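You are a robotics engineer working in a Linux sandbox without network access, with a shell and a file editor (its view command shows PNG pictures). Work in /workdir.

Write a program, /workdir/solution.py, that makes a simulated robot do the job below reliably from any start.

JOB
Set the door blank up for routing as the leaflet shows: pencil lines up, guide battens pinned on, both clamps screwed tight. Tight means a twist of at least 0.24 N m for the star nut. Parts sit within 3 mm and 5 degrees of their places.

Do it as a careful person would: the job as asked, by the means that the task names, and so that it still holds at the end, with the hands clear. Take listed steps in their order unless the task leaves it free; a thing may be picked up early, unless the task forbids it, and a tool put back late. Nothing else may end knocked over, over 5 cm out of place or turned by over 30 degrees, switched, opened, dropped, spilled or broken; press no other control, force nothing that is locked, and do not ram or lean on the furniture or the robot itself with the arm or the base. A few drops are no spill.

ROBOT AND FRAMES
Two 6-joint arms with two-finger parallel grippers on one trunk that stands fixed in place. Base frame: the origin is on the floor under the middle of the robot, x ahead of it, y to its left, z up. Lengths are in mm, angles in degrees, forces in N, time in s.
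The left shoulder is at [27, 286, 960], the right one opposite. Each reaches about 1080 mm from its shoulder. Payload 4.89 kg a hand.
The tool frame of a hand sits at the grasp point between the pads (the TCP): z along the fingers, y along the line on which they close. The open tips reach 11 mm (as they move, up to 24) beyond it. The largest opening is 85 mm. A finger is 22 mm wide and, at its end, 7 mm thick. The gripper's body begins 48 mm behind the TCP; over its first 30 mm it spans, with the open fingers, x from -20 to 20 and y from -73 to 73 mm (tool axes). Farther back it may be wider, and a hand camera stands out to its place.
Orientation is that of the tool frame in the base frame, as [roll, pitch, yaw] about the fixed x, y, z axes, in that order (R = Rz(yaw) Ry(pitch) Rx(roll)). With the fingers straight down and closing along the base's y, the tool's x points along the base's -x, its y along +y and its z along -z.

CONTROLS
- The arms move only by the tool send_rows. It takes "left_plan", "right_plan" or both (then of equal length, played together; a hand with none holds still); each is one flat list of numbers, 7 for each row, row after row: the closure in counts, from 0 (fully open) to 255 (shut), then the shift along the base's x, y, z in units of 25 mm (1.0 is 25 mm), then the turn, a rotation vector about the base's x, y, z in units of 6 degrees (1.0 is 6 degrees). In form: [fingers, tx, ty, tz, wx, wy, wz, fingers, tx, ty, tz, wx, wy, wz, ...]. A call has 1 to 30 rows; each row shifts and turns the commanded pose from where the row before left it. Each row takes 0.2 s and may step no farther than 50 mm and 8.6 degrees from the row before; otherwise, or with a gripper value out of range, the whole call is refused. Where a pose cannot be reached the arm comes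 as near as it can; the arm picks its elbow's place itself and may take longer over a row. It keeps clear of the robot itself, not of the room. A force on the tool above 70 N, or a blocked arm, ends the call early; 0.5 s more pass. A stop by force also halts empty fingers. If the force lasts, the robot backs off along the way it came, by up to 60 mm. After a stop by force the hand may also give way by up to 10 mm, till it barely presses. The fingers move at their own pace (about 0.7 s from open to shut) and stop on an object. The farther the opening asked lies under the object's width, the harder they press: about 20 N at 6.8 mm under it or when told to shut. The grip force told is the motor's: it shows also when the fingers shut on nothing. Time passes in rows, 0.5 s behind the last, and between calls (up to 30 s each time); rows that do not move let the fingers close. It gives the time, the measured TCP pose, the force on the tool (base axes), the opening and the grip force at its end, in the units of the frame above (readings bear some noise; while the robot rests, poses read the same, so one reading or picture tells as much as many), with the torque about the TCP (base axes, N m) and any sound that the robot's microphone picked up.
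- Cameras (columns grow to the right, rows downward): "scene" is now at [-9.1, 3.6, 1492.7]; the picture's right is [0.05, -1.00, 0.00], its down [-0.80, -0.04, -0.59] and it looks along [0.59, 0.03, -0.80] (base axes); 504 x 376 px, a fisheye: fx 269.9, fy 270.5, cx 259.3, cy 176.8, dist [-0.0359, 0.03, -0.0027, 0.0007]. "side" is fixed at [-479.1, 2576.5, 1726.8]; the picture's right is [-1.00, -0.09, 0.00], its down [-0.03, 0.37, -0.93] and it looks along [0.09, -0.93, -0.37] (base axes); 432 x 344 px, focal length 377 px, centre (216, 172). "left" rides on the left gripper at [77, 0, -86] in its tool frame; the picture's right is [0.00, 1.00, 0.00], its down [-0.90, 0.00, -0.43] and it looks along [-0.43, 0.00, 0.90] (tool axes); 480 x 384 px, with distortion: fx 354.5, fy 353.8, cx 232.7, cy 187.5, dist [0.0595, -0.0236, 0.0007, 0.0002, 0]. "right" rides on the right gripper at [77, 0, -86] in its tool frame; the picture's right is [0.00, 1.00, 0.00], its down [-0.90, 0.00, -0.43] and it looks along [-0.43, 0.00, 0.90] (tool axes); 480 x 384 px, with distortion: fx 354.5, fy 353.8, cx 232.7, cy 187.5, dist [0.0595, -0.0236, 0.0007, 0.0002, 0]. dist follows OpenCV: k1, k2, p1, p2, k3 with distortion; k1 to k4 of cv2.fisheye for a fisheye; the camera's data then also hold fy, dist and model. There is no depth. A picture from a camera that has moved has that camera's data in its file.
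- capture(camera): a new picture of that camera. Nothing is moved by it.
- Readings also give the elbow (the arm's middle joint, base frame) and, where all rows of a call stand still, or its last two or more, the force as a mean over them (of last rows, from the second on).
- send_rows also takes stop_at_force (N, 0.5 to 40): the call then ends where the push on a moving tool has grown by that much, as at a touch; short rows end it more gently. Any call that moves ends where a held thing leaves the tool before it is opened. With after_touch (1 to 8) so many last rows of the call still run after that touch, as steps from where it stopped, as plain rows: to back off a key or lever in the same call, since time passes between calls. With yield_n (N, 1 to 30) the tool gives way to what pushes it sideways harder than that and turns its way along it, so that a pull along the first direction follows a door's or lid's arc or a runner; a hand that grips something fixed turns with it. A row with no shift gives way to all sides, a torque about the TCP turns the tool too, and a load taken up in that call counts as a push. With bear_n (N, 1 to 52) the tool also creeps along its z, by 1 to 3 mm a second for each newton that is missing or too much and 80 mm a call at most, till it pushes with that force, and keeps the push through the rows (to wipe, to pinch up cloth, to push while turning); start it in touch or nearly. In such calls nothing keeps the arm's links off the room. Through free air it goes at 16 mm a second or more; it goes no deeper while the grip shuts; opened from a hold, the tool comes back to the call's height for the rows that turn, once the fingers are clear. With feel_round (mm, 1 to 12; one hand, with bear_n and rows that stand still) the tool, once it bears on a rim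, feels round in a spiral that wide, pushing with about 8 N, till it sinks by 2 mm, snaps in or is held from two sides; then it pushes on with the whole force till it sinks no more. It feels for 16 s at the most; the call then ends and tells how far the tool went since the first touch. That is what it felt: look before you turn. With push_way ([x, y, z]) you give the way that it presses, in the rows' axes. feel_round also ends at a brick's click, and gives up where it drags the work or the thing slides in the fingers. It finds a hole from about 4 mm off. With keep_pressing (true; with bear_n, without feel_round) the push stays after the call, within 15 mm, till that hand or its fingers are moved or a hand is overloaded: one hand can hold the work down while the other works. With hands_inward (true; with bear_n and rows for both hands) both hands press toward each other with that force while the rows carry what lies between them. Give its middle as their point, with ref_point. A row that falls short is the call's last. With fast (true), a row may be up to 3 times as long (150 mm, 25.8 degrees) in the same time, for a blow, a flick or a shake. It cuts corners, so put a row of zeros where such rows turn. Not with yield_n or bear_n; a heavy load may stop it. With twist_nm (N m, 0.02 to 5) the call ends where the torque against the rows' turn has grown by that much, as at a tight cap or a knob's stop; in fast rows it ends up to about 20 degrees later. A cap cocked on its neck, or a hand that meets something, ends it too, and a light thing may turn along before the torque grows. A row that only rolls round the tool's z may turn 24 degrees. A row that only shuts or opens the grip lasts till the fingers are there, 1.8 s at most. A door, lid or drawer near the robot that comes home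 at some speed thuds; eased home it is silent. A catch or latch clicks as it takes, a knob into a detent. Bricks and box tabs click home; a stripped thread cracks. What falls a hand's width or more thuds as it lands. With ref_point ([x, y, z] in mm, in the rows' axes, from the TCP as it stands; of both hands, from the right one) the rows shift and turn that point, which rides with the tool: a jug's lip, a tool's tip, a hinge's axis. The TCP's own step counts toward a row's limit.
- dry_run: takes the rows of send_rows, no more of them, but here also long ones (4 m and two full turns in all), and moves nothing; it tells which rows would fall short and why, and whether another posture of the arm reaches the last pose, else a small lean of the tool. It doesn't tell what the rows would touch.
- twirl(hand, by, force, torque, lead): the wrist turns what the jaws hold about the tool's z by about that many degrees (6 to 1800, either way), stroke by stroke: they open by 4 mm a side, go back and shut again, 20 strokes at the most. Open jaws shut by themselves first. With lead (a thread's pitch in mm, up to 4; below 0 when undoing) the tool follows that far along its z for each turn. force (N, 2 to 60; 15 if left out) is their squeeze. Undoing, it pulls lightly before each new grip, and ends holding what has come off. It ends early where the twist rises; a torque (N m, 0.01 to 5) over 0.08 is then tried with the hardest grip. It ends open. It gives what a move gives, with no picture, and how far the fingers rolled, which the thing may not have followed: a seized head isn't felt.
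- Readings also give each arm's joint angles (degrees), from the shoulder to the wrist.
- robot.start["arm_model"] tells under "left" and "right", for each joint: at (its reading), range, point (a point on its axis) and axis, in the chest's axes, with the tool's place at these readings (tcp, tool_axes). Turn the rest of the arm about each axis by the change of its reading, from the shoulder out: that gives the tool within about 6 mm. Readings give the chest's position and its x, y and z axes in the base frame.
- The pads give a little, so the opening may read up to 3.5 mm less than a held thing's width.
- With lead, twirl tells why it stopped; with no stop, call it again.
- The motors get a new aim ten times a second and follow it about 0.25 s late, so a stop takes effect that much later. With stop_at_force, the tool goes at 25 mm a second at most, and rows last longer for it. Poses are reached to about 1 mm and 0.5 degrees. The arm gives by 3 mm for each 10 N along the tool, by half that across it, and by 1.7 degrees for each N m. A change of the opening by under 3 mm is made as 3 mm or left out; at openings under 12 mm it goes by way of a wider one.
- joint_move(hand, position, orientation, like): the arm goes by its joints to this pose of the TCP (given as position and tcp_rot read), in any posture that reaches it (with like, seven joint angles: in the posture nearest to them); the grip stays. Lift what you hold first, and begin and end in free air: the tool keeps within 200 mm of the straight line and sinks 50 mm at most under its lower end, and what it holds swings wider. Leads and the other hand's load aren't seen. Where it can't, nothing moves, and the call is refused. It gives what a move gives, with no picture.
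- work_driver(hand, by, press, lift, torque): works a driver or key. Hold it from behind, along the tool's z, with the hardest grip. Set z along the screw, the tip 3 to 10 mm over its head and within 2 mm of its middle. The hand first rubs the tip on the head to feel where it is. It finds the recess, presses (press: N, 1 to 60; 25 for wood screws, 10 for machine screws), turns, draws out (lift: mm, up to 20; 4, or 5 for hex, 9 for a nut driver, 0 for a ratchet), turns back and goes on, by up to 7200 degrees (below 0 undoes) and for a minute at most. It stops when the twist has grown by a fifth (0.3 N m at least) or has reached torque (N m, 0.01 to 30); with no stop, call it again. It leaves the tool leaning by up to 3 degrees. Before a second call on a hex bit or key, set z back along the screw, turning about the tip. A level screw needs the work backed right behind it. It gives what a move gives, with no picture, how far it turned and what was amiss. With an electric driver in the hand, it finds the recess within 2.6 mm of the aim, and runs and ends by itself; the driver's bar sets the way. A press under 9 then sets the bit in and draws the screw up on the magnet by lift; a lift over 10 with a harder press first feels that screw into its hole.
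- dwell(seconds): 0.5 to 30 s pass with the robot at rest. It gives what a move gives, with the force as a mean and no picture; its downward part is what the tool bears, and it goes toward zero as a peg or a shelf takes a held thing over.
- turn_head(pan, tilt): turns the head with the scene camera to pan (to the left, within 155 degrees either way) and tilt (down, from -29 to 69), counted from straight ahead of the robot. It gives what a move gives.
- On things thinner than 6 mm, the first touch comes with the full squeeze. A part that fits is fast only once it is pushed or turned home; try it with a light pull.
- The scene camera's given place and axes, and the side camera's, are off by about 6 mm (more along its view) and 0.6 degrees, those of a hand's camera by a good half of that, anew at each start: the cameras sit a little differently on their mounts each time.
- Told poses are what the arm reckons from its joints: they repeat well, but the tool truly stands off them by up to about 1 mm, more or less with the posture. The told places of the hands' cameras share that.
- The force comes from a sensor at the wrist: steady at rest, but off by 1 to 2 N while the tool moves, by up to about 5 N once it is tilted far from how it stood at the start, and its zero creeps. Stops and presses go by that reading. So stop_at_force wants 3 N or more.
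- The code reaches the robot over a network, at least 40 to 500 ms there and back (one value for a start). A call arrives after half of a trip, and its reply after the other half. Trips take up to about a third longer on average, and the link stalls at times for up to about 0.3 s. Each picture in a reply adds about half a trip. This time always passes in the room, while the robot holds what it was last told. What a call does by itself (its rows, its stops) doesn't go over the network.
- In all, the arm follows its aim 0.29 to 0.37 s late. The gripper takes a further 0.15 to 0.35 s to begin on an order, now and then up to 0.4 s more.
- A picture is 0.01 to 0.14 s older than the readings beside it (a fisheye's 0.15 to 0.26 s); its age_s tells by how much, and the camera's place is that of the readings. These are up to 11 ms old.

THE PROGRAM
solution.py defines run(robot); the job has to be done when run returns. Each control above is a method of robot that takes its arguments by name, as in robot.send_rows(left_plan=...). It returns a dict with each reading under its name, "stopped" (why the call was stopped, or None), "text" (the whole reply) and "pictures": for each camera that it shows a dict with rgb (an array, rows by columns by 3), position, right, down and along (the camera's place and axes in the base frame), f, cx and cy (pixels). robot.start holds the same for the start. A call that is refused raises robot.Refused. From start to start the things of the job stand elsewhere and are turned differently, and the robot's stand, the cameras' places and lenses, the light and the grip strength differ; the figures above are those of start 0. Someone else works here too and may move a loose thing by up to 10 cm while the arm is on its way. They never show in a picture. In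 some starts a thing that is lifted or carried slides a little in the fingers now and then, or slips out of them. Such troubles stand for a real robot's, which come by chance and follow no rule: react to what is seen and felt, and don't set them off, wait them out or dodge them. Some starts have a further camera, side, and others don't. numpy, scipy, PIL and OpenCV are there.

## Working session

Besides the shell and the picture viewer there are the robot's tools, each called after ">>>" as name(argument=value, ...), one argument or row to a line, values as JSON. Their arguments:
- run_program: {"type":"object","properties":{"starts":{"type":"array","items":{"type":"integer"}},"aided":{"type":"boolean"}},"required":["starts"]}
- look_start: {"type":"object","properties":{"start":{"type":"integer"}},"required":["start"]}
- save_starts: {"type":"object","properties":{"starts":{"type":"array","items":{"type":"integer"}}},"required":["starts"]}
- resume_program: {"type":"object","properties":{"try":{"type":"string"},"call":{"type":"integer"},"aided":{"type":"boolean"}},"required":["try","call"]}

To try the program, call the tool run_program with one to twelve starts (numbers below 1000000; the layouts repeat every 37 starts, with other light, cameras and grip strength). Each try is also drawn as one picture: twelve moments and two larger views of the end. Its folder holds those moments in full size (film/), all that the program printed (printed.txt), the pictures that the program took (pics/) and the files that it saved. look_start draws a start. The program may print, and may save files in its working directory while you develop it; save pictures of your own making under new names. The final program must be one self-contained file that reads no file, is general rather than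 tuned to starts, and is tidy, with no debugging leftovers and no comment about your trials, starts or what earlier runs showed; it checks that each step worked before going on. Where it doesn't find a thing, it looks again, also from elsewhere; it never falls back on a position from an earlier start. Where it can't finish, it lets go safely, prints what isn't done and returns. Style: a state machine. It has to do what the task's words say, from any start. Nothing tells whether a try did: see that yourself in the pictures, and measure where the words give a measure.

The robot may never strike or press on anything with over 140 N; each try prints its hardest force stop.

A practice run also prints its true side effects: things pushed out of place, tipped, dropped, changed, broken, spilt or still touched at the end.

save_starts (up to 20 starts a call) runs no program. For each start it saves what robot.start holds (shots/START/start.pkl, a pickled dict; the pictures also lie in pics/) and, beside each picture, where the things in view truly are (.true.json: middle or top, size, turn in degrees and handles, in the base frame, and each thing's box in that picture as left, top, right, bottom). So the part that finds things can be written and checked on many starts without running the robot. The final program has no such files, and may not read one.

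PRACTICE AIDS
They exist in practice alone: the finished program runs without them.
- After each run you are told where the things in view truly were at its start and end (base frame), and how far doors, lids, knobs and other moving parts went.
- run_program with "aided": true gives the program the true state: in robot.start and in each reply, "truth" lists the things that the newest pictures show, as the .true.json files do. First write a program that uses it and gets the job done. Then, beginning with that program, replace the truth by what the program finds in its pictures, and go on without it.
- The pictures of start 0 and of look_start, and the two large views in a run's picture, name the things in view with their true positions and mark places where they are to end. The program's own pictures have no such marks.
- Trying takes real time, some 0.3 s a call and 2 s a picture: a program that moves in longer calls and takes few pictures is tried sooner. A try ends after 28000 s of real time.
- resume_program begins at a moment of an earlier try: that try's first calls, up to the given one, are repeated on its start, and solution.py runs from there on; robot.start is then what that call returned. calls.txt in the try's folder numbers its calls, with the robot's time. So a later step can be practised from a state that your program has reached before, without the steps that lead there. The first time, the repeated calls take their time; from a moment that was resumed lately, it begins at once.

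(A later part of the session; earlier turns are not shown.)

```bash
cd /workdir && cat src/c_view.py src/d_parts.py
```

```text
# ---------------------------------------------------------------- pictures and model fitting
class View:
    """A hand camera's picture, with the pose of the tool and the camera."""

    def __init__(self, picture, arm):
        self.rgb = picture["rgb"].astype(np.float32)
        self.height, self.width = self.rgb.shape[:2]
        self.K = np.array([[picture["f"], 0, picture["cx"]], [0, picture["fy"], picture["cy"]], [0, 0, 1.0]])
        self.dist = np.array(picture["dist"], float)
        self.tone = cv2.GaussianBlur(np.log(self.rgb + 20.0), (0, 0), 0.6)
        self.level = cv2.GaussianBlur(self.rgb, (0, 0), 0.6)
        u, _, vt = np.linalg.svd(np.array([picture["right"], picture["down"], picture["along"]], float).T)
        self.tool = Pose(arm.pose.p, u @ vt @ MOUNT.R.T)
        self.hand, self.opening = arm.hand, arm.opening
        self.remount(arm.mount)

    def remount(self, mount):
        self.camera = self.tool * mount
        pieces = [self.tool(piece * [1, side, 1]) for side in (-1, 1) for piece in finger_pieces(self.opening)]
        self.hidden = self.silhouette(pieces, 3)

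    def silhouette(self, hulls, grow):
        """The pixels that these convex solids cover, widened by so many."""
        mask = np.zeros((self.height, self.width), np.uint8)
        for hull in hulls:
            cv2.fillConvexPoly(mask, cv2.convexHull(self.project(hull).round().astype(np.int32)), 1)
        return cv2.dilate(mask, np.ones((2 * grow + 1,) * 2, np.uint8)) > 0

    @cached_property
    def colours(self):
        """Masks of the table and of the parts' colours, told from the table's own hue and brightness."""
        logs = np.log(cv2.GaussianBlur(self.rgb, (0, 0), 1.0) + 6.0)
        tones = np.dstack([logs[..., 0] - logs[..., 1], logs[..., 1] - logs[..., 2], logs[..., 1]])
        brown = (tones[..., 0] > tones[..., 1]) & (tones[..., 0] > 0.2) & ~self.hidden
        table = np.median(tones[brown], 0) if brown.mean() > 0.05 else (0.5, 0.3, np.median(tones[..., 2]) - 0.9)
        red, yellow, light = np.moveaxis(tones - table, 2, 0)
        blue = red + yellow + tones[..., 0] + tones[..., 1] < -1.12
        wood = ((yellow - red > 0.2) & (yellow > -0.1) & (light > -0.1)) | ((light > 0.6) & ~blue)
        dark = (red < -0.18) & ((yellow < -0.08) | (light < -0.5)) & ~blue & (light < 0.45)
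        return {"table": (np.abs(red) < 0.2) & (np.abs(yellow) < 0.2) & (light < 0.6),
                "wood": wood, "blue": blue, "dark": dark, "any": wood | blue | dark}

    def project(self, points, camera=None):
        q, k = (camera or self.camera).local(points), self.dist
        x, y = q[..., 0] / np.maximum(q[..., 2], 1.0), q[..., 1] / np.maximum(q[..., 2], 1.0)
        r2 = np.minimum(x * x + y * y, 1.2)
        gain = 1 + r2 * (k[0] + r2 * (k[1] + r2 * k[4]))
        a = x * gain + 2 * k[2] * x * y + k[3] * (r2 + 2 * np.minimum(x * x, 1.2))
        b = y * gain + 2 * k[3] * x * y + k[2] * (r2 + 2 * np.minimum(y * y, 1.2))
        return np.clip(np.stack([a * self.K[0, 0] + self.K[0, 2], b * self.K[1, 1] + self.K[1, 2]], -1), -3e3, 3e3)

    def on_level(self, pixels, z):
        """Where the rays through these pixels meet the height z."""
        pixels = np.asarray(pixels, float).reshape(-1, 1, 2)
        rays = np.c_[cv2.undistortPoints(pixels, self.K, self.dist).reshape(-1, 2), np.ones(len(pixels))] @ self.camera.R.T
        return self.camera.p + rays * ((z - self.camera.p[2]) / np.minimum(rays[:, 2], -1e-3))[:, None]

    def inside(self, pixels, margin=2):
        u, v = pixels[..., 0], pixels[..., 1]
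        return (u > margin) & (v > margin) & (u < self.width - 1 - margin) & (v < self.height - 1 - margin)

    def shows(self, pixels, margin=2):
        ok = self.inside(pixels, margin)
        at = np.where(ok[..., None], pixels, 0).round().astype(int)
        return ok & ~self.hidden[at[..., 1], at[..., 0]]


def sample(image, pixels):
    grid = np.asarray(pixels, np.float32).reshape(len(pixels), -1, 2)
    values = cv2.remap(image, grid[..., 0], grid[..., 1], cv2.INTER_LINEAR, borderMode=cv2.BORDER_REPLICATE)
    return values.reshape(pixels.shape[:-1] + image.shape[2:])


class Shape:
    """A model: solid boxes and upright rods, and the edges that pictures show of it."""

    def __init__(self):
        self.boxes, self.rods, self.flanks = [], [], []
        self.points, self.tangents = np.zeros((0, 3)), np.zeros((0, 3))

    def add_edge(self, points, tangents):
        self.points = np.vstack([self.points, points])
        self.tangents = np.vstack([self.tangents, np.broadcast_to(tangents, points.shape)])

    def line(self, a, b, spacing=3.0):
        a, b = np.array(a, float), np.array(b, float)
        count = max(3, int(norm(b - a) / spacing))
        self.add_edge(a + np.linspace(0, 1, count + 2)[1:-1, None] * (b - a), unit(b - a))

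    def outline(self, corners, z, spacing=3.0):
        for a, b in zip(corners, corners[1:] + corners[:1]):
            self.line((*a, z), (*b, z), spacing)

    def ring(self, x, y, z, radius, count=16):
        t = np.arange(count) * 2 * np.pi / count
        points = np.c_[x + radius * np.cos(t), y + radius * np.sin(t), np.full(count, z)]
        self.add_edge(points, unit(np.roll(points, -1, 0) - np.roll(points, 1, 0)))

    def prism(self, corners, height, spacing=3.0):
        self.outline(corners, height, spacing)
        self.outline(corners, 0, 2 * spacing)
        for corner in corners:
            self.line((*corner, 0), (*corner, height), spacing)

    def solid(self, xs, ys, zs):
        self.boxes.append(np.sort([xs, ys, zs], axis=1).astype(float).T)

    def rod(self, x, y, zs, radius):
        self.rods.append((np.array([x, y], float), zs, radius))

    def flank(self, x, y, zs, radii):
        """An upright cylinder or cone, of which pictures show the two sides."""
        heights = np.arange(zs[0] + 0.5, zs[1], 1.0)
        self.flanks.append((np.array([x, y], float), heights, np.interp(heights, zs, radii), np.diff(radii)[0] / np.diff(zs)[0]))

    def edges(self, eye):
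        """Edge points and tangents as seen from eye."""
        points, tangents = [self.points], [self.tangents]
        for middle, heights, radii, slope in self.flanks:
            towards = eye[:2] - middle
            sine = np.clip((radii[0] + slope * (eye[2] - heights[0])) / max(norm(towards), 1e-6), -0.99, 0.99)
            for side in (-1, 1):
                outward = unit(sine * towards + side * np.sqrt(1 - sine ** 2) * towards[::-1] * [-1, 1])
                points.append(np.c_[middle + radii[:, None] * outward, heights])
                tangents.append(np.tile(unit(np.r_[slope * outward, 1.0]), (len(heights), 1)))
        return np.vstack(points), np.vstack(tangents)

    def hulls(self):
        """The corners of each solid."""
        t = np.arange(12) * np.pi / 6
        return ([np.array(list(itertools.product(*box.T))) for box in self.boxes]
                + [np.array([(*(middle + radius * np.array([np.cos(a), np.sin(a)])), z) for a in t for z in zs])
                   for middle, zs, radius in self.rods])

    def hides(self, pose, points, eye, grow=-0.15):
        """Which points the solids, grown by so much, hide from the eye."""
        points, eye = pose.local(points), pose.local(eye)
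        ray = eye - points
        ray[np.abs(ray) < 1e-9] = 1e-9
        spans = []
        for low, high in self.boxes:
            a, b = (low - grow - points) / ray, (high + grow - points) / ray
            spans.append((np.minimum(a, b).max(1), np.maximum(a, b).min(1)))
        for middle, zs, radius in self.rods:
            offset, length = points[:, :2] - middle, (ray[:, :2] ** 2).sum(1)
            nearest = -(offset * ray[:, :2]).sum(1) / length
            half = np.sqrt(np.maximum(nearest ** 2 - ((offset ** 2).sum(1) - (radius + grow) ** 2) / length, 0))
            a, b = (zs[0] - grow - points[:, 2]) / ray[:, 2], (zs[1] + grow - points[:, 2]) / ray[:, 2]
            spans.append((np.maximum(nearest - half, np.minimum(a, b)), np.minimum(nearest + half, np.maximum(a, b))))
        return np.any([(near < far) & (far > 0) & (near < 1) for near, far in spans] + [np.zeros(len(ray), bool)], 0)


def rectangle(half_x, half_y):
    return [(-half_x, -half_y), (half_x, -half_y), (half_x, half_y), (-half_x, half_y)]


class Trace:
    """The visible edge points of a shape in a view, with the picture's contrast across each of them."""

    STEP = 0.5

    def __init__(self, view, shape, pose, others=(), reach=4.0, masked=True):
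        eye = view.camera.p
        points, tangents = shape.edges(pose.local(eye))
        placed = pose(points)
        pixels = view.project(placed)
        along = view.project(pose(points + tangents)) - pixels
        length = norm(along)
        scale = view.K[0, 0] / norm(placed - eye)
        keep = (view.shows if masked else view.inside)(pixels) & (length > 0.25 * scale) & ~shape.hides(pose, placed, eye)
        for other, where in others:
            keep[keep] = ~other.hides(where, placed[keep], eye)
        self.view, self.points, self.pixels = view, points[keep], pixels[keep]
        self.count, self.lengthwise = int(keep.sum()), np.abs(tangents[keep, 0]) > 0.9999
        along = along[keep] / length[keep, None]
        self.normals = along[:, ::-1] * [1, -1]
        self.offsets = np.arange(-reach - 1, reach + 1.01, self.STEP)
        if self.count == 0:
            self.contrast = self.slope = np.zeros((0, len(self.offsets)))
            return
        grid = self.pixels[:, None] + self.offsets[:, None] * self.normals[:, None]
        self.contrast, self.slope = (
            np.linalg.norm(np.gradient(sum(sample(image, grid + t * along[:, None]) for t in (-1.2, 0, 1.2)) / 3,
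                                       self.STEP, axis=1), axis=2) * view.inside(grid, 0)
            for image in (view.tone, view.level))

    @property
    def clearness(self):
        """How clearly, on the whole, the picture has an edge near each point."""
        best = self.contrast.max(1)
        return (best / (best + 0.12)).sum() / (self.count + 10)

    def peaks(self, expected, width):
        """For each point the offset of the clearest edge near the expected one, and its weight."""
        c, s, rows = self.contrast, self.slope, np.arange(self.count)
        peak = (s[:, 1:-1] >= s[:, :-2]) & (s[:, 1:-1] > s[:, 2:])
        clear = c[:, 1:-1] / (c[:, 1:-1] + 0.12)
        merit = peak * clear * np.exp(-0.5 * ((self.offsets[1:-1] - expected[:, None]) / width) ** 2)
        best = merit.argmax(1) + 1
        a, b, d = s[rows, best - 1], s[rows, best], s[rows, best + 1]
        found = self.offsets[best] + self.STEP * np.clip(0.5 * (a - d) / np.minimum(a - 2 * b + d, -1e-6), -0.5, 0.5)
        return found, np.clip((c[rows, best] - 0.02) / 0.08, 0, 1) * (merit.max(1) > 0)

    def shift(self, pose, camera=None):
        """How far across the edges the points move in the picture when the shape stands at pose."""
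        return ((self.view.project(pose(self.points), camera) - self.pixels) * self.normals).sum(1)


def settle_edges(traces, shifts, x, spread, widths):
    """Robust least squares on parameters x with prior spreads about zero; shifts(x) gives each trace's edge shifts."""
    x, spread = x.copy(), np.asarray(spread, float)
    free = np.flatnonzero(spread > 0)
    base = np.concatenate(shifts(x))
    jacobian = np.stack([(np.concatenate(shifts(x + np.eye(len(x))[i] * 0.05)) - base) / 0.05 for i in free], 1)
    for width in widths:
        expected = shifts(x)
        found, weight = (np.concatenate(v) for v in zip(*[t.peaks(e, 1.5 * width) for t, e in zip(traces, expected)]))
        miss = found - np.concatenate(expected)
        for _ in range(2):
            w = weight / (1 + (miss / width) ** 2) ** 2 / 0.6 ** 2
            normal = jacobian.T @ (jacobian * w[:, None]) + np.diag(spread[free] ** -2.0)
            step = np.linalg.solve(normal, jacobian.T @ (w * miss) - x[free] / spread[free] ** 2)
            x[free] += step
            miss = miss - jacobian @ step
    return x, weight * (np.abs(miss) < 1.0)


def passes(reach):
    """Search widths (pixels) of the passes of a fit, from coarse to fine."""
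    return [(r, (r / 2.2, r / 3, r / 4)) for r in (reach * 0.55 ** k for k in range(5)) if r > 4] + [(3, (1.4, 1, 0.7, 0.5))]


def fit_pose(shape, pose, views, spread, others=(), reach=6.0, pivot=None):
    """The pose near the given one at which the shape's edges match the views, and the share of them that do.

    The spread tells how freely it may shift and turn, in its own axes or in those of a pivot. Edges along the
    shape's length and across it count alike, so that a long thing cannot match at a wrong place along itself."""
    pivot = pivot or pose
    x, attached = np.zeros(6), pivot.inv() * pose
    for width, widths in passes(reach):
        traces = [t for t in (Trace(view, shape, pivot.nudged(x) * attached, others, width) for view in views) if t.count]
        if sum(t.count for t in traces) < 15:
            return pose, 0.0
        x, matched = settle_edges(traces, lambda v: [t.shift(pivot.nudged(v) * attached) for t in traces], x, spread, widths)
    lengthwise = np.concatenate([t.lengthwise for t in traces])
    shares = [matched[group].mean() for group in (lengthwise, ~lengthwise) if group.sum() >= 8]
    return pivot.nudged(x) * attached, float(np.mean(shares))


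# ---------------------------------------------------------------- the jig and its parts
# The jig's frame lies at the middle of its board's top, with the studs on its y axis.
# A part's frame lies at the middle of its underside, with x along its length; a pin's under its head.

BOARD = 15.0
SIGNS = (-1, 1)


def jig_shape():
    shape = Shape()
    shape.solid((-103.8, 103.8), (-194.8, 194.8), (-BOARD, 0))
    shape.outline(rectangle(103.8, 194.8), 0, 5.0)
    for b in SIGNS:
        for a in SIGNS:
            stop = (85.8, 120.8), (63.1, 120.8), (63.1, 133.8), (98.8, 133.8), (98.8, 98.1), (85.8, 98.1)
            shape.prism([(a * x, b * y) for x, y in stop], 41.5, 2.0)
            shape.solid((a * 63.1, a * 98.8), (b * 120.8, b * 133.8), (0, 41.5))
            shape.solid((a * 85.8, a * 98.8), (b * 98.1, b * 133.8), (0, 41.5))
            shape.ring(a * 88.2, b * 180.1, 0, 3.5, 8)
            shape.rod(a * 57, b * 70, (0, 10), 4.0)
        shape.prism([(x, b * 175 + y) for x, y in rectangle(21.9, 10.8)], 45.8, 2.0)
        shape.solid((-21.9, 21.9), (b * 164.2, b * 185.8), (0, 45.8))
        shape.rod(0, b * 146, (0, 74), 3.95)
        shape.flank(0, b * 146, (48, 70), (3.95, 3.95))
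        shape.ring(0, b * 146, 73.8, 3.15)
    return shape


def finger_shape(opening):
    """The sharp edges of the pads, in the tool's frame."""
    shape, tip = Shape(), tip_reach(opening) - 1.7
    for side in SIGNS:
        inner, outer = side * (opening / 2 - 0.5), side * (opening / 2 + 7.7)
        shape.line((9.64, inner, tip), (9.64, outer, tip), 0.8)
        shape.line((-6.6, inner, tip), (6.6, inner, tip), 0.7)
        shape.line((-9.64, inner, tip - 4), (-9.64, inner, tip - 25), 1.0)
        shape.line((9.64, outer, tip), (9.64, outer, tip - 5), 0.8)
    return shape


def slab(length, width, height, holes=(), radius=0.0):
    shape = Shape()
    shape.solid((-length / 2, length / 2), (-width / 2, width / 2), (0, height))
    shape.prism(rectangle(length / 2, width / 2), height, 3.0 if length > 100 else 2.0)
    for x, y in holes:
        shape.ring(x, y, height, radius, 24)
    return shape


def door_shape():
    shape = slab(240, 170, 12, rectangle(108, 73), 3.1)
    for a in SIGNS:
        shape.ring(a * 28, 0, 12, 17.8, 60)
    return shape


def long_batten_shape():
    shape = Shape()
    shape.solid((-95.2, 95.2), (-12, 12), (0, 16))
    shape.solid((-120, 120), (-12, 12), (0, 8))
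    shape.outline(rectangle(95.2, 12), 16)
    shape.outline(rectangle(120, 12), 0, 6.0)
    for a in SIGNS:
        shape.ring(a * 108, 0, 8, 3.6, 24)
        shape.outline([(a * 107.6 + x, y) for x, y in rectangle(12.4, 12)], 8, 2.0)
    return shape


def short_batten_shape():
    shape = Shape()
    shape.solid((-60.2, 60.2), (-12, 12), (0, 16))
    shape.solid((-85, 85), (-12, 12), (8, 16))
    shape.outline(rectangle(85, 12), 16, 2.5)
    shape.outline(rectangle(60.2, 12), 0, 6.0)
    for a in SIGNS:
        shape.ring(a * 73, 0, 16, 3.6, 24)
    return shape


def rest_shape():
    shape = Shape()
    shape.solid((-77, 77), (-10, 10), (0, 14))
    for a in SIGNS:
        shape.solid((a * 77, a * 92), (-55, 55), (0, 22))
        shape.prism([(a * 84.5 + x, y) for x, y in rectangle(7.5, 55)], 22)
    return shape


def nut_shape():
    shape = Shape()
    shape.rod(0, 0, (0, 19), 9.0)
    shape.rod(0, 0, (10, 19), 14.0)
    for a in np.arange(6) * np.pi / 3:
        shape.rod(13.5 * np.cos(a), 13.5 * np.sin(a), (10, 19), 4.2)
    for z in (9.5, 19.6):
        shape.ring(0, 0, z, 16.3 + 1.9 * np.cos(np.arange(72) * np.pi / 6), 72)
    return shape


def pin_shape():
    shape = Shape()
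    shape.rod(0, 0, (0, 12.5), 7.0)
    shape.rod(0, 0, (12.5, 14), 5.5)
    shape.rod(0, 0, (-21.5, 0), 3.0)
    shape.rod(0, 0, (-26, -21.5), 1.0)
    for zs, radii in (((0, 12.5), (7, 7)), ((-21.5, -0.5), (3, 3)), ((-26, -21.5), (1, 3))):
        shape.flank(0, 0, zs, radii)
    shape.ring(0, 0, 0, 7.0, 40)
    shape.ring(0, 0, 14, 5.5, 36)
    shape.ring(0, 0, -26, 1.0, 10)
    return shape


class Kind:
    """A kind of thing: its size as it lies, its model, its colour and, for the job's parts, where they belong."""

    def __init__(self, name, size, shape, colour, count=1, seats=(), period=180, lying=Pose()):
        self.name, self.size, self.shape, self.colour = name, np.array(size, float), shape, colour
        self.count, self.seats, self.period, self.lying = count, list(seats), period, lying
        corners = np.vstack(shape.hulls())
        self.skin = box_skin(*zip(corners.min(0), corners.max(0)), 12.0)
        tops = [box_skin(*zip(low[:2] + 5, high[:2] - 5), (high[2],) * 2, 5.0) for low, high in shape.boxes]
        _, (low, high), radius = max(shape.rods, key=lambda rod: rod[2], default=(0, (0, 0), 0))
        self.patch = np.vstack(tops or [box_skin(*[(-radius / 3, radius / 3)] * 2, (low + 4, high - 2), 2.0)])


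JIG = Kind("jig", (207.6, 389.6, 0), jig_shape(), "wood")
STRIP = Kind("backing strip", (238, 56, 18), slab(238, 56, 18, [(-70, 0), (70, 0)], 4.75), "wood", 2,
             [flat(x, 0, 0, 90) for x in (57, -57)])
DOOR = Kind("door blank", (240, 170, 12), door_shape(), "wood", 1, [flat(0, 0, 18, 90)])
LONG = Kind("long batten", (240, 24, 16), long_batten_shape(), "wood", 2, [flat(x, 0, 30, 90) for x in (73, -73)])
SHORT = Kind("short batten", (170, 24, 16), short_batten_shape(), "wood", 2, [flat(0, y, 30) for y in (108, -108)])
PIN = Kind("guide pin", (40, 14, 14), pin_shape(), "blue", 4, [flat(x, y, 46) for x in (73, -73) for y in (-108, 108)],
           period=360, lying=Pose((0, 0, 7), turn("y", 90)))
BAR = Kind("clamp bar", (80, 24, 12), slab(80, 24, 12, [(0, 0)], 4.75), "blue", 2, [flat(0, y, 46, 90) for y in (146, -146)])
NUT = Kind("star nut", (34, 34, 20), nut_shape(), "dark", 2, [flat(0, y, 58) for y in (146, -146)], period=60)
BLOCK = Kind("pin block", (140, 40, 22), slab(140, 40, 22), "wood")
REST = Kind("door rest", (184, 110, 22), rest_shape(), "wood")
ORDER = (STRIP, DOOR, LONG, SHORT, PIN, BAR, NUT)


class Thing:
    """A thing on the bench; seat is its place in the jig once it has been put there."""

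    def __init__(self, kind, pose):
        self.kind, self.pose, self.seat = kind, pose, None

    @property
    def model(self):
        return self.kind.shape, self.pose

    def __repr__(self):
        return "%s at %s" % (self.kind.name, self.pose)
```

```bash
cd /workdir && cat src/e_bench.py src/g_plan.py
```

```text
# ---------------------------------------------------------------- what is known of the bench

MAP_CORNER, MAP_SIZE = np.array([350.0, -850.0]), (1000, 1700)
MARGINS = (8, 4, 2, 1)


class Bench:
    """The table, the jig and the things on them, as far as they have been seen."""

    def __init__(self, table, wall):
        self.table, self.wall, self.front = table, wall, None
        self.jig = None
        self.things = []
        self.failed_grips = Counter()
        self.clutter = np.zeros(MAP_SIZE, np.float32)
        self.backdrop = np.zeros(MAP_SIZE, bool)

    def loose(self, kind=None):
        return [t for t in self.things if t.seat is None and kind in (None, t.kind)]

    def without(self, thing):
        rest = copy.copy(self)
        rest.things = [t for t in self.things if t is not thing]
        return rest

    def models(self):
        return [(JIG.shape, self.jig)] + [t.model for t in self.things]

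    def on_table(self, point):
        """Whether the point lies over the table, and not behind the foot of the leaflet."""
        return point[0] > self.front - 15 and point[1] > self.wall and not self.backdrop[tuple(map_cells(point))]

    def fills(self, points):
        """Which of the points lie in the table or in something known."""
        inside = points[..., 2] < self.table
        for shape, pose in self.models():
            local = pose.local(points)
            for low, high in shape.boxes:
                inside |= ((low < local) & (local < high)).all(-1)
        return inside

    def over(self, kind, seat):
        """The parts in or over a seat, besides those that are seated below it, the highest first."""
        place, later = self.jig * seat, ORDER[ORDER.index(kind) + 1:]
        parts = [t for t in self.things if t.kind in (later if t.seat else ORDER)
                 and (np.abs(place.local(t.pose(t.kind.skin))[:, :2]) < np.abs(kind.skin[:, :2]).max(0) + 2).all(1).any()]
        return sorted(parts, key=lambda t: -t.pose(t.kind.skin)[:, 2].mean() - ORDER.index(t.kind))


def map_cells(points):
    return np.clip((points[..., :2] - MAP_CORNER).round().astype(int), 0, np.array(MAP_SIZE) - 1)


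class Relief:
    """The bench as a map of heights in 1 mm cells, widened by each of the margins; tells what a hand would meet."""

    def __init__(self, bench):
        self.bench = bench
        heights = bench.clutter.copy()
        hulls = [pose(hull) for shape, pose in bench.models() for hull in shape.hulls()] if bench.jig else []
        for hull in sorted(hulls, key=lambda h: h[:, 2].max()):
            cells = cv2.convexHull(((hull[:, :2] - MAP_CORNER)[:, ::-1] * 16).round().astype(np.int32))
            cv2.fillConvexPoly(heights, cells, float(hull[:, 2].max() - bench.table), shift=4)
        heights = np.maximum(heights, bench.clutter)
        self.layers = {}
        for margin in range(1, MARGINS[0] + 1):
            heights = cv2.dilate(heights, cv2.getStructuringElement(cv2.MORPH_CROSS if margin % 2 else cv2.MORPH_RECT, (3, 3)))
            if margin in MARGINS:
                self.layers[margin] = heights

    def gap(self, points, margin):
        """The least height of the points over whatever stands within the margin of them."""
        if points[:, 1].min() < self.bench.wall + margin + 4:
            return -np.inf
        cells = map_cells(points)
        return (points[:, 2] - self.layers[margin][cells[:, 0], cells[:, 1]]).min() - self.bench.table

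    def reaches(self, hand, tool, spare=2.0):
        """Whether the arm gets there with its links clear of the wall and the bench."""
        reach, roll, joints = posture(hand, tool)
        if reach < spare or abs(roll) > ROLL_LIMIT or joints[:, 1].min() < self.bench.wall + LINK_RADIUS + spare - 2:
            return False
        around = np.array([(0, 0, -1), (0.7, 0, -0.7), (-0.7, 0, -0.7), (0, 0.7, -0.7), (0, -0.7, -0.7)]) * (LINK_RADIUS - 12)
        return self.gap((joints[:, None] + around).reshape(-1, 3), 4) > 3 + min(spare, 2)

    def room(self, tool, opening):
        """The widest margin that the hand keeps from everything round it, or 0."""
        fingers, body = (tool(points) for points in hand_skin(round(opening)))
        for margin in MARGINS:
            if self.gap(fingers, margin) > 0.4 and self.gap(body, max(margin, 2)) > 3:
                return margin
        return 0

    def passable(self, hand, way, skin):
        """Whether the hand and its load, given as points in the tool's frame, go freely along the waypoints."""
        for start, goal in zip(way, way[1:]):
            upright = norm(goal.p[:2] - start.p[:2]) < 0.5 and np.abs(goal.R - start.R).max() < 0.01
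            if not all(self.reaches(hand, tool, -1.0) and (upright or self.gap(tool(skin), 8) > 8)
                       for tool in sweep(hand, start, goal, 15.0)):
                return False
        return True

    def exits(self, hand, end, height, skin):
        """Free ways from a pose up to a height over the table and aside, each with how far aside it leads."""
        top = end.raised(max(0.0, self.bench.table + height - end(skin)[:, 2].min()))
        rise = next((p for p in (top, end.raised((top.p[2] - end.p[2]) / 2)) if posture(hand, p)[0] > 0), end)
        home = unit((SHOULDERS[hand] - end.p) * [1, 1, 0])
        for pull in np.array([(0, 0, 0), (0, 50, 0), (-70, 0, 0), (-60, 50, 0), (0, 120, 0), 130 * home, (-140, 120, 0), 240 * home]):
            way = [end, rise, drawn_in(hand, top.moved(pull))]
            if self.passable(hand, way, skin):
                yield norm(pull), way

    def route(self, hand, start, goal, skin):
        """Waypoints of a free way: straight, else over the things between, else round by the table's front."""
        if self.passable(hand, [start, goal], skin):
            return [goal]
        for count, height in itertools.product((1, 3, 8), (35, 60, 90, 125, 170, 230)):
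            pairs = itertools.product(*(itertools.islice(self.exits(hand, end, height, skin), count) for end in (start, goal)))
            for (_, out), (_, back) in sorted(pairs, key=lambda pair: pair[0][0] + pair[1][0]):
                if self.passable(hand, [out[-1], back[-1]], skin):
                    way = out + back[::-1]
                    return [b for a, b in zip(way, way[1:]) if norm(b.p - a.p) > 0.01 or np.abs(b.R - a.R).max() > 1e-4]
        return None


def drawn_in(hand, tool):
    """The pose, moved toward the shoulder as far as it takes to be within easy reach."""
    inward = unit((SHOULDERS[hand] - tool.p) * [1, 1, 0])
    for _ in range(20):
        if posture(hand, tool)[0] > 8:
            break
        tool = tool.moved(8 * inward)
    return tool


def vantages(hand, relief, target, distance, yaw=0.0, yaws=(0, 25, -25, 50, -50, 90, -90)):
    """Tool poses that show the target clear of the fingers, the most upright and least turned first."""
    options = []
    for swing, tilt, skew in itertools.product(yaws, range(-20, 41, 10), (0, 12, -12, 24, -24, 36, -36)):
        tool = hand_pose((0, 0, 0), yaw + swing, tilt, skew)
        camera = tool * MOUNT
        sight = camera.R @ unit(np.array([0, -0.12, 1.0]))
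        slant = np.degrees(np.arccos(-sight[2]))
        options.append((slant + abs(swing) / 6 + abs(skew) / 10, tool.moved(target - distance * sight - camera.p)))
    for _, tool in sorted(options, key=lambda option: option[0]):
        if relief.reaches(hand, tool, 8.0) and relief.gap(tool(ANY_OPENING), 8) > 12:
            yield tool


# ---------------------------------------------------------------- choosing grips

HOVER = 42.0
ROOM_COST = {8: 0.0, 4: 0.3, 2: 1.5, 1: 4.0, 0: np.inf}

# The way into a seat, as (shift toward the jig's middle, height) of the part; the last is where it is let go.
WAYS_IN = {STRIP: ((2.5, 48), (2.5, 14), (0, 14), (0, 0)),
           DOOR: ((0, 29), (0, 0)),
           LONG: ((2.5, 17), (2.5, 0.5), (-1.4, 0.5)),
           SHORT: ((-2.0, 14), (-2.0, 6), (0.5, 6), (0.5, 0)),
           PIN: ((0, 31), (0, 11)),
           BAR: ((0, 34), (0, 0)),
           NUT: ((0, 22), (0, 10))}


class Grip:
    """A way to hold a thing, given by the point between the fingertips as the thing lies; some suit its seat too."""

    def __init__(self, kind, x, y, low, angles, width, cost, seats, slack=((18, 0), (11, 0.3), (6, 1.5)), roll=0):
        yaw, tilt, skew = angles
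        self.slack = ((8, 0.3),) if skew else slack
        rise = 11 * abs(np.sin(np.radians(tilt))) + (width / 2 + 11.5) * abs(np.sin(np.radians(skew)))
        tool = hand_pose((x, y, low + rise), yaw, tilt, skew)
        self.pose = flat(0, 0, 0, roll) * kind.lying.inv() * tool.moved(-tip_reach(width) * tool.R[:, 2])
        self.width, self.seats = width, seats
        self.cost, self.family = cost + abs(skew) * 0.4, self


class Shove:
    """A way to push a lying thing along with the shut fingertips, from behind a point of one of its faces."""

    GAP = 4.5
    width, slack = 0, ((0, 0),)

    def __init__(self, kind, point, inward, steer, aside, yaw, tilt, skew):
        way, across, _ = turn("z", inward + steer).T
        tool = hand_pose(aside * across, inward + steer + yaw, tilt, skew) * Pose((0, 0, -tip_reach(0)))
        skin = tool(hand_skin(0)[0])
        lift = max(point[2] - skin[np.abs(skin @ across) < 3.6, 2].min(initial=99), 0.8 - skin[:, 2].min())
        depth = kind.size[2] - lift - skin[:, 2]
        self.central = all((skin[depth > 2.2] @ across * side > 1).any() for side in SIGNS)
        lead = (skin[depth > 0] @ way).max(initial=-99) + self.GAP + abs(steer) / 10
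        self.pose = kind.lying.inv() * tool.moved((*point[:2], lift) - lead * way)
        self.way, self.steer = kind.lying.R.T @ way, steer
        self.swing = kind.lying.inv() * flat(*point, steer) * flat(*point).inv() * kind.lying
        self.cost, self.family = (tilt / 35) ** 2 + abs(skew) / 12 + abs(aside) / 3 + abs(steer) / 15, (kind, inward)


@lru_cache(maxsize=None)
def grips(kind):
    """All grips for a kind, the best first."""
    length, width, _ = kind.size
    tilts = [(tilt, (tilt / 18) ** 2) for tilt in (0, 8, 15, 22, 30, 38, 45, -8, -15, -22, -30, -40)]
    if kind is DOOR:
        found = [Grip(kind, 0, 0, 2.0, (90, tilt, skew), 28, cost, True, ((14.5, 0),))
                 for tilt, cost in tilts if abs(tilt) < 25 for skew in (0,)]
    elif kind is NUT:
        found = [Grip(kind, 0, 0, max(2.0, 7 - abs(tilt) / 5), (0, tilt, 0), 34.8, cost, tilt == 0) for tilt, cost in tilts]
    elif kind is PIN:
        found = [Grip(kind, 7 - 11 * np.cos(np.radians(tilt)), 0, 0.3, (0, tilt, 0), 14, abs(tilt + 45) / 10, True)
                 for tilt in (-45, -38, -52)]
        found += [Grip(kind, x, 0, 1.5, (yaw, tilt, 0), 14 if x > -10 else 6, cost + extra, False)
                  for x, extra in ((7, 0), (12, 1), (2, 1), (16, 1.8), (-2, 1.8), (-14, 2), (-20, 2.5), (-26, 3.5))
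                  for yaw in (0, 180) for tilt, cost in tilts if abs(tilt) < 25]
        endwise = [(-6, y, 1.8, 0, 40, 3 + y / 4) for y in (0, 4)] + [(7, 14.6, 1.8, 0, 14, 6)]
        endwise += [(7, y, 9.7 - 0.44 * skew, skew, 14, 3 + y / 4) for y in (0, 4, 7, 9) for skew in (0, 6, 12)]
        found += [Grip(kind, x, side * y, low, (way * 90, 0, way * skew), width, cost + extra, False, roll=roll)
                  for x, y, low, skew, width, extra in endwise for side in SIGNS for way in SIGNS for roll, cost in tilts if abs(roll) < 35]
        found += [Grip(kind, x, 0, low, (yaw, tilt * np.cos(np.radians(yaw)), 0), 14, 2 + x / 5, False)
                  for x, low in ((3, -4), (6, -4), (3, 0), (6, 0)) for yaw in (0, 180) for tilt in (-65, -85)]
    else:
        least = {STRIP: 0, LONG: 38, SHORT: 5, BAR: 0}[kind]
        offsets = np.arange(least % 12 - (length / 2 + 2) // 12 * 12, length / 2 + 3, 12)
        found = [Grip(kind, -offset, 0, 1.8, (0, tilt, skew), width, cost + (abs(offset) / (length / 4)) ** 2,
                      skew == 0 and -25 < tilt < 35 and least - 1 < offset < least + 38 and offset < length / 2 - 12)
                 for offset in offsets if abs(offset) < length / 2 + 3 for tilt, cost in tilts for skew in (0, 7, -7, 13, -13)]
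    return sorted(found, key=lambda grip: grip.cost)


@lru_cache(maxsize=None)
def shoves(kind):
    """All shoves for a kind, the best first. A pin rolls sideways, so it is pushed on its head's top or hooked under it."""
    length, width, _ = kind.size
    if kind is PIN:
        faces = [((14, 0, 1.5), 180, steer) for steer in (0, 12, -12, 24, -24)] + [((0, 0, 9.7), 0, steer) for steer in (0, 12, -12)]
    else:
        faces = [((-length / 2, 0, 1.4), 0, 0), ((0, -width / 2, 1.4), 90, 0)]
    stances = [(yaw, sign * tilt, 0) for yaw, sign in ((0, 1), (180, -1)) for tilt in (0, -15, -30, -45)]
    stances += [(sign * 90, tilt, sign * skew) for sign in SIGNS for tilt in (0, 7, -7, 15, -15, 30, -30, 45, -45) for skew in (0, 14, -20)]
    found = [Shove(kind, np.array(point), inward, steer, aside, *angles) for point, inward, steer in faces
             for aside in (0, 3, -3, 6, -6, 8, -8, 9.5, -9.5) for angles in stances]
    return sorted((shove for shove in found if shove.central), key=lambda shove: shove.cost)


def variants(kind, pose):
    """The poses that look the same."""
    return [pose * flat(0, 0, 0, yaw) for yaw in range(0, 360, 20 if kind is PIN and pose.lean < 50 else kind.period)]


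def hold_cost(relief, hand, tool, grip, hover=HOVER):
    """How tight the tool pose is for the open hand (infinite if it won't do), and the best opening for it."""
    if not (relief.reaches(hand, tool) and relief.reaches(hand, tool.raised(hover))):
        return np.inf, None
    reach, roll, _ = posture(hand, tool)
    strain = max(0.0, 12 - reach) / 12 + (roll / 200) ** 2 + max(0.0, 130 - tool.lean) / 5
    return min((strain + cost + ROOM_COST[relief.room(tool, grip.width + slack)], grip.width + slack)
               for slack, cost in grip.slack)


class Move:
    """One thing taken by one hand to its seat or, with no seat, carried or pushed to a free place on the table."""

    def __init__(self, cost, hand, thing, source, grip, opening):
        self.cost, self.hand, self.thing, self.grip = cost, hand, thing, grip
        self.opening = self.release = opening
        self.twist = thing.pose.inv() * source
        self.target = self.seat = self.distance = None

    @property
    def source(self):
        return self.thing.pose * self.twist

    @property
    def tool(self):
        return self.source * self.grip.pose

    def shoved(self, distance):
        """The shift of a shove that goes so far, and the thing's pose after it."""
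        shift = distance * unit(self.source.R @ self.grip.way * [1, 1, 0])
        return shift, (self.source * self.grip.swing).moved(shift)


def picks(relief, thing, options, leeway=1.0):
    """Ways to get at the thing with these grips, from the best to those that cost so much more."""
    found, bound = [], np.inf
    for grip in options:
        if grip.cost > bound:
            break
        for hand, source in itertools.product(HANDS, variants(thing.kind, thing.pose)):
            cost, opening = hold_cost(relief, hand, source * grip.pose, grip)
            cost += grip.cost + 1.5 * relief.bench.failed_grips[grip.family]
            if np.isfinite(cost):
                found.append(Move(cost, hand, thing, source, grip, opening))
                bound = min(bound, cost + leeway)
    return sorted((move for move in found if move.cost <= bound), key=lambda move: move.cost)


def seating_move(relief, thing, seat):
    """The best way to take the thing straight to its seat; the target is given in the jig's frame."""
    kind, moves = thing.kind, []
    top, low = WAYS_IN[kind][0][1], WAYS_IN[kind][-1][1]
    for move in picks(relief, thing, [grip for grip in grips(kind) if grip.seats], np.inf):
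        if moves and move.cost > min(other.cost for other in moves):
            break
        ends = [(*hold_cost(relief, move.hand, (relief.bench.jig * target).raised(low) * move.grip.pose, move.grip, top - low + 10),
                 target) for target in variants(kind, seat)]
        cost, move.release, move.target = min(ends, key=lambda end: end[0])
        move.cost, move.seat = move.cost + cost, seat
        moves += [move] * bool(np.isfinite(cost))
    return min(moves, key=lambda move: move.cost, default=None)


def free_places(relief, kind):
    """Poses on the open table before the jig with room round the thing, those near the middle first."""
    bench = relief.bench
    skin = box_skin(*zip(kind.skin.min(0) - 12, kind.skin.max(0) + 12), 12.0)
    middle = (bench.front + bench.jig.p[0] - JIG.size[0] / 2) / 2
    spots = itertools.product((0, 20, -20), range(-360, 361, 40), range(0, 360 if kind is PIN else 180, 45))
    for dx, dy, yaw in sorted(spots, key=lambda s: abs(s[0]) * 3 + abs(s[1]) + 30 * (s[2] % 90 > 0)):
        pose = flat(middle + dx, bench.jig.p[1] + dy, bench.table, yaw) * kind.lying
        footprint = pose(skin) * [1, 1, 0] + UP * (bench.table + 1)
        if footprint[:, 0].min() > bench.front + 10 and relief.gap(footprint, 8) > 0:
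            yield pose


def staging_move(relief, thing, seat):
    """A way to lay the thing down where it can be taken to its seat from."""
    kind, bench, plans = thing.kind, relief.bench, []
    starts = picks(relief, thing, grips(kind))[:4]
    for place in free_places(relief, kind) if starts else ():
        options = [(move.cost + hold_cost(relief, move.hand, resting(bench, target * move.grip.pose, move.grip), move.grip)[0],
                    move, target)
                   for move in starts for target in variants(kind, place)]
        cost, move, target = min(options, key=lambda option: option[0])
        onward = np.isfinite(cost) and seating_move(relief, Thing(kind, place), seat)
        if onward:
            plans.append((cost + onward.cost + 0.05 * len(plans), move, target))
        if len(plans) == 5:
            break
    if not plans:
        return None
    cost, move, move.target = min(plans, key=lambda plan: plan[0])
    move.cost = cost + 2
    return move


def resting(bench, tool, grip):
    """The tool's pose, raised if the fingers would stand in the table."""
    return tool.raised(max(0.0, bench.table + 0.6 - tool(hand_skin(round(grip.width))[0])[:, 2].min()))


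def shoving_move(relief, thing):
    """A way to push the thing to where the fingers get round it."""
    kind, groups, plans = thing.kind, defaultdict(list), []
    core = np.vstack([SHANK[5:], box_skin((-4, 4), (-4, 4), (1, 13), 4.0)]) if kind is PIN else box_skin(*np.outer(kind.size[:2] / 2 - (3, 9), SIGNS), (2, 2), 6.0)
    for move in picks(relief, thing, shoves(kind), np.inf):
        groups[tuple(move.shoved(100)[0].round())].append(move)
    for able in groups.values():
        for distance in range(10, 181, 10):
            shift, pose = able[0].shoved(distance)
            able = [m for m in able[:30] if np.isfinite(hold_cost(relief, m.hand, m.tool.moved(shift), m.grip)[0])]
            if not able or relief.gap(pose(core), 1) < 0 or pose(core)[:, 0].min() < relief.bench.front + 20:
                break
            onward = distance % 20 == 0 and picks(relief, Thing(kind, pose), grips(kind), 0.0)
            if onward:
                plans.append((able[0].cost + onward[0].cost + distance / 80, able[0], distance))
            if onward and onward[0].cost < 0.7:
                break
    if not plans:
        return None
    cost, move, move.distance = min(plans, key=lambda plan: plan[0])
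    move.cost = cost + 5
    return move


def best_move(bench, things, seat, aside=False):
    """The best move toward filling the seat with one of these things, or toward setting one aside."""
    reliefs = [(Relief(bench.without(thing)), thing) for thing in things]
    moves = [] if aside else [seating_move(*pair, seat) for pair in reliefs]
    if all(move is None or move.cost > 6 for move in moves):
        moves += [staging_move(*pair, seat) for pair in reliefs]
    if all(move is None or move.cost > 7 for move in moves):
        moves += [shoving_move(*pair) for pair in reliefs]
    return min(filter(None, moves), key=lambda move: move.cost, default=None)
```

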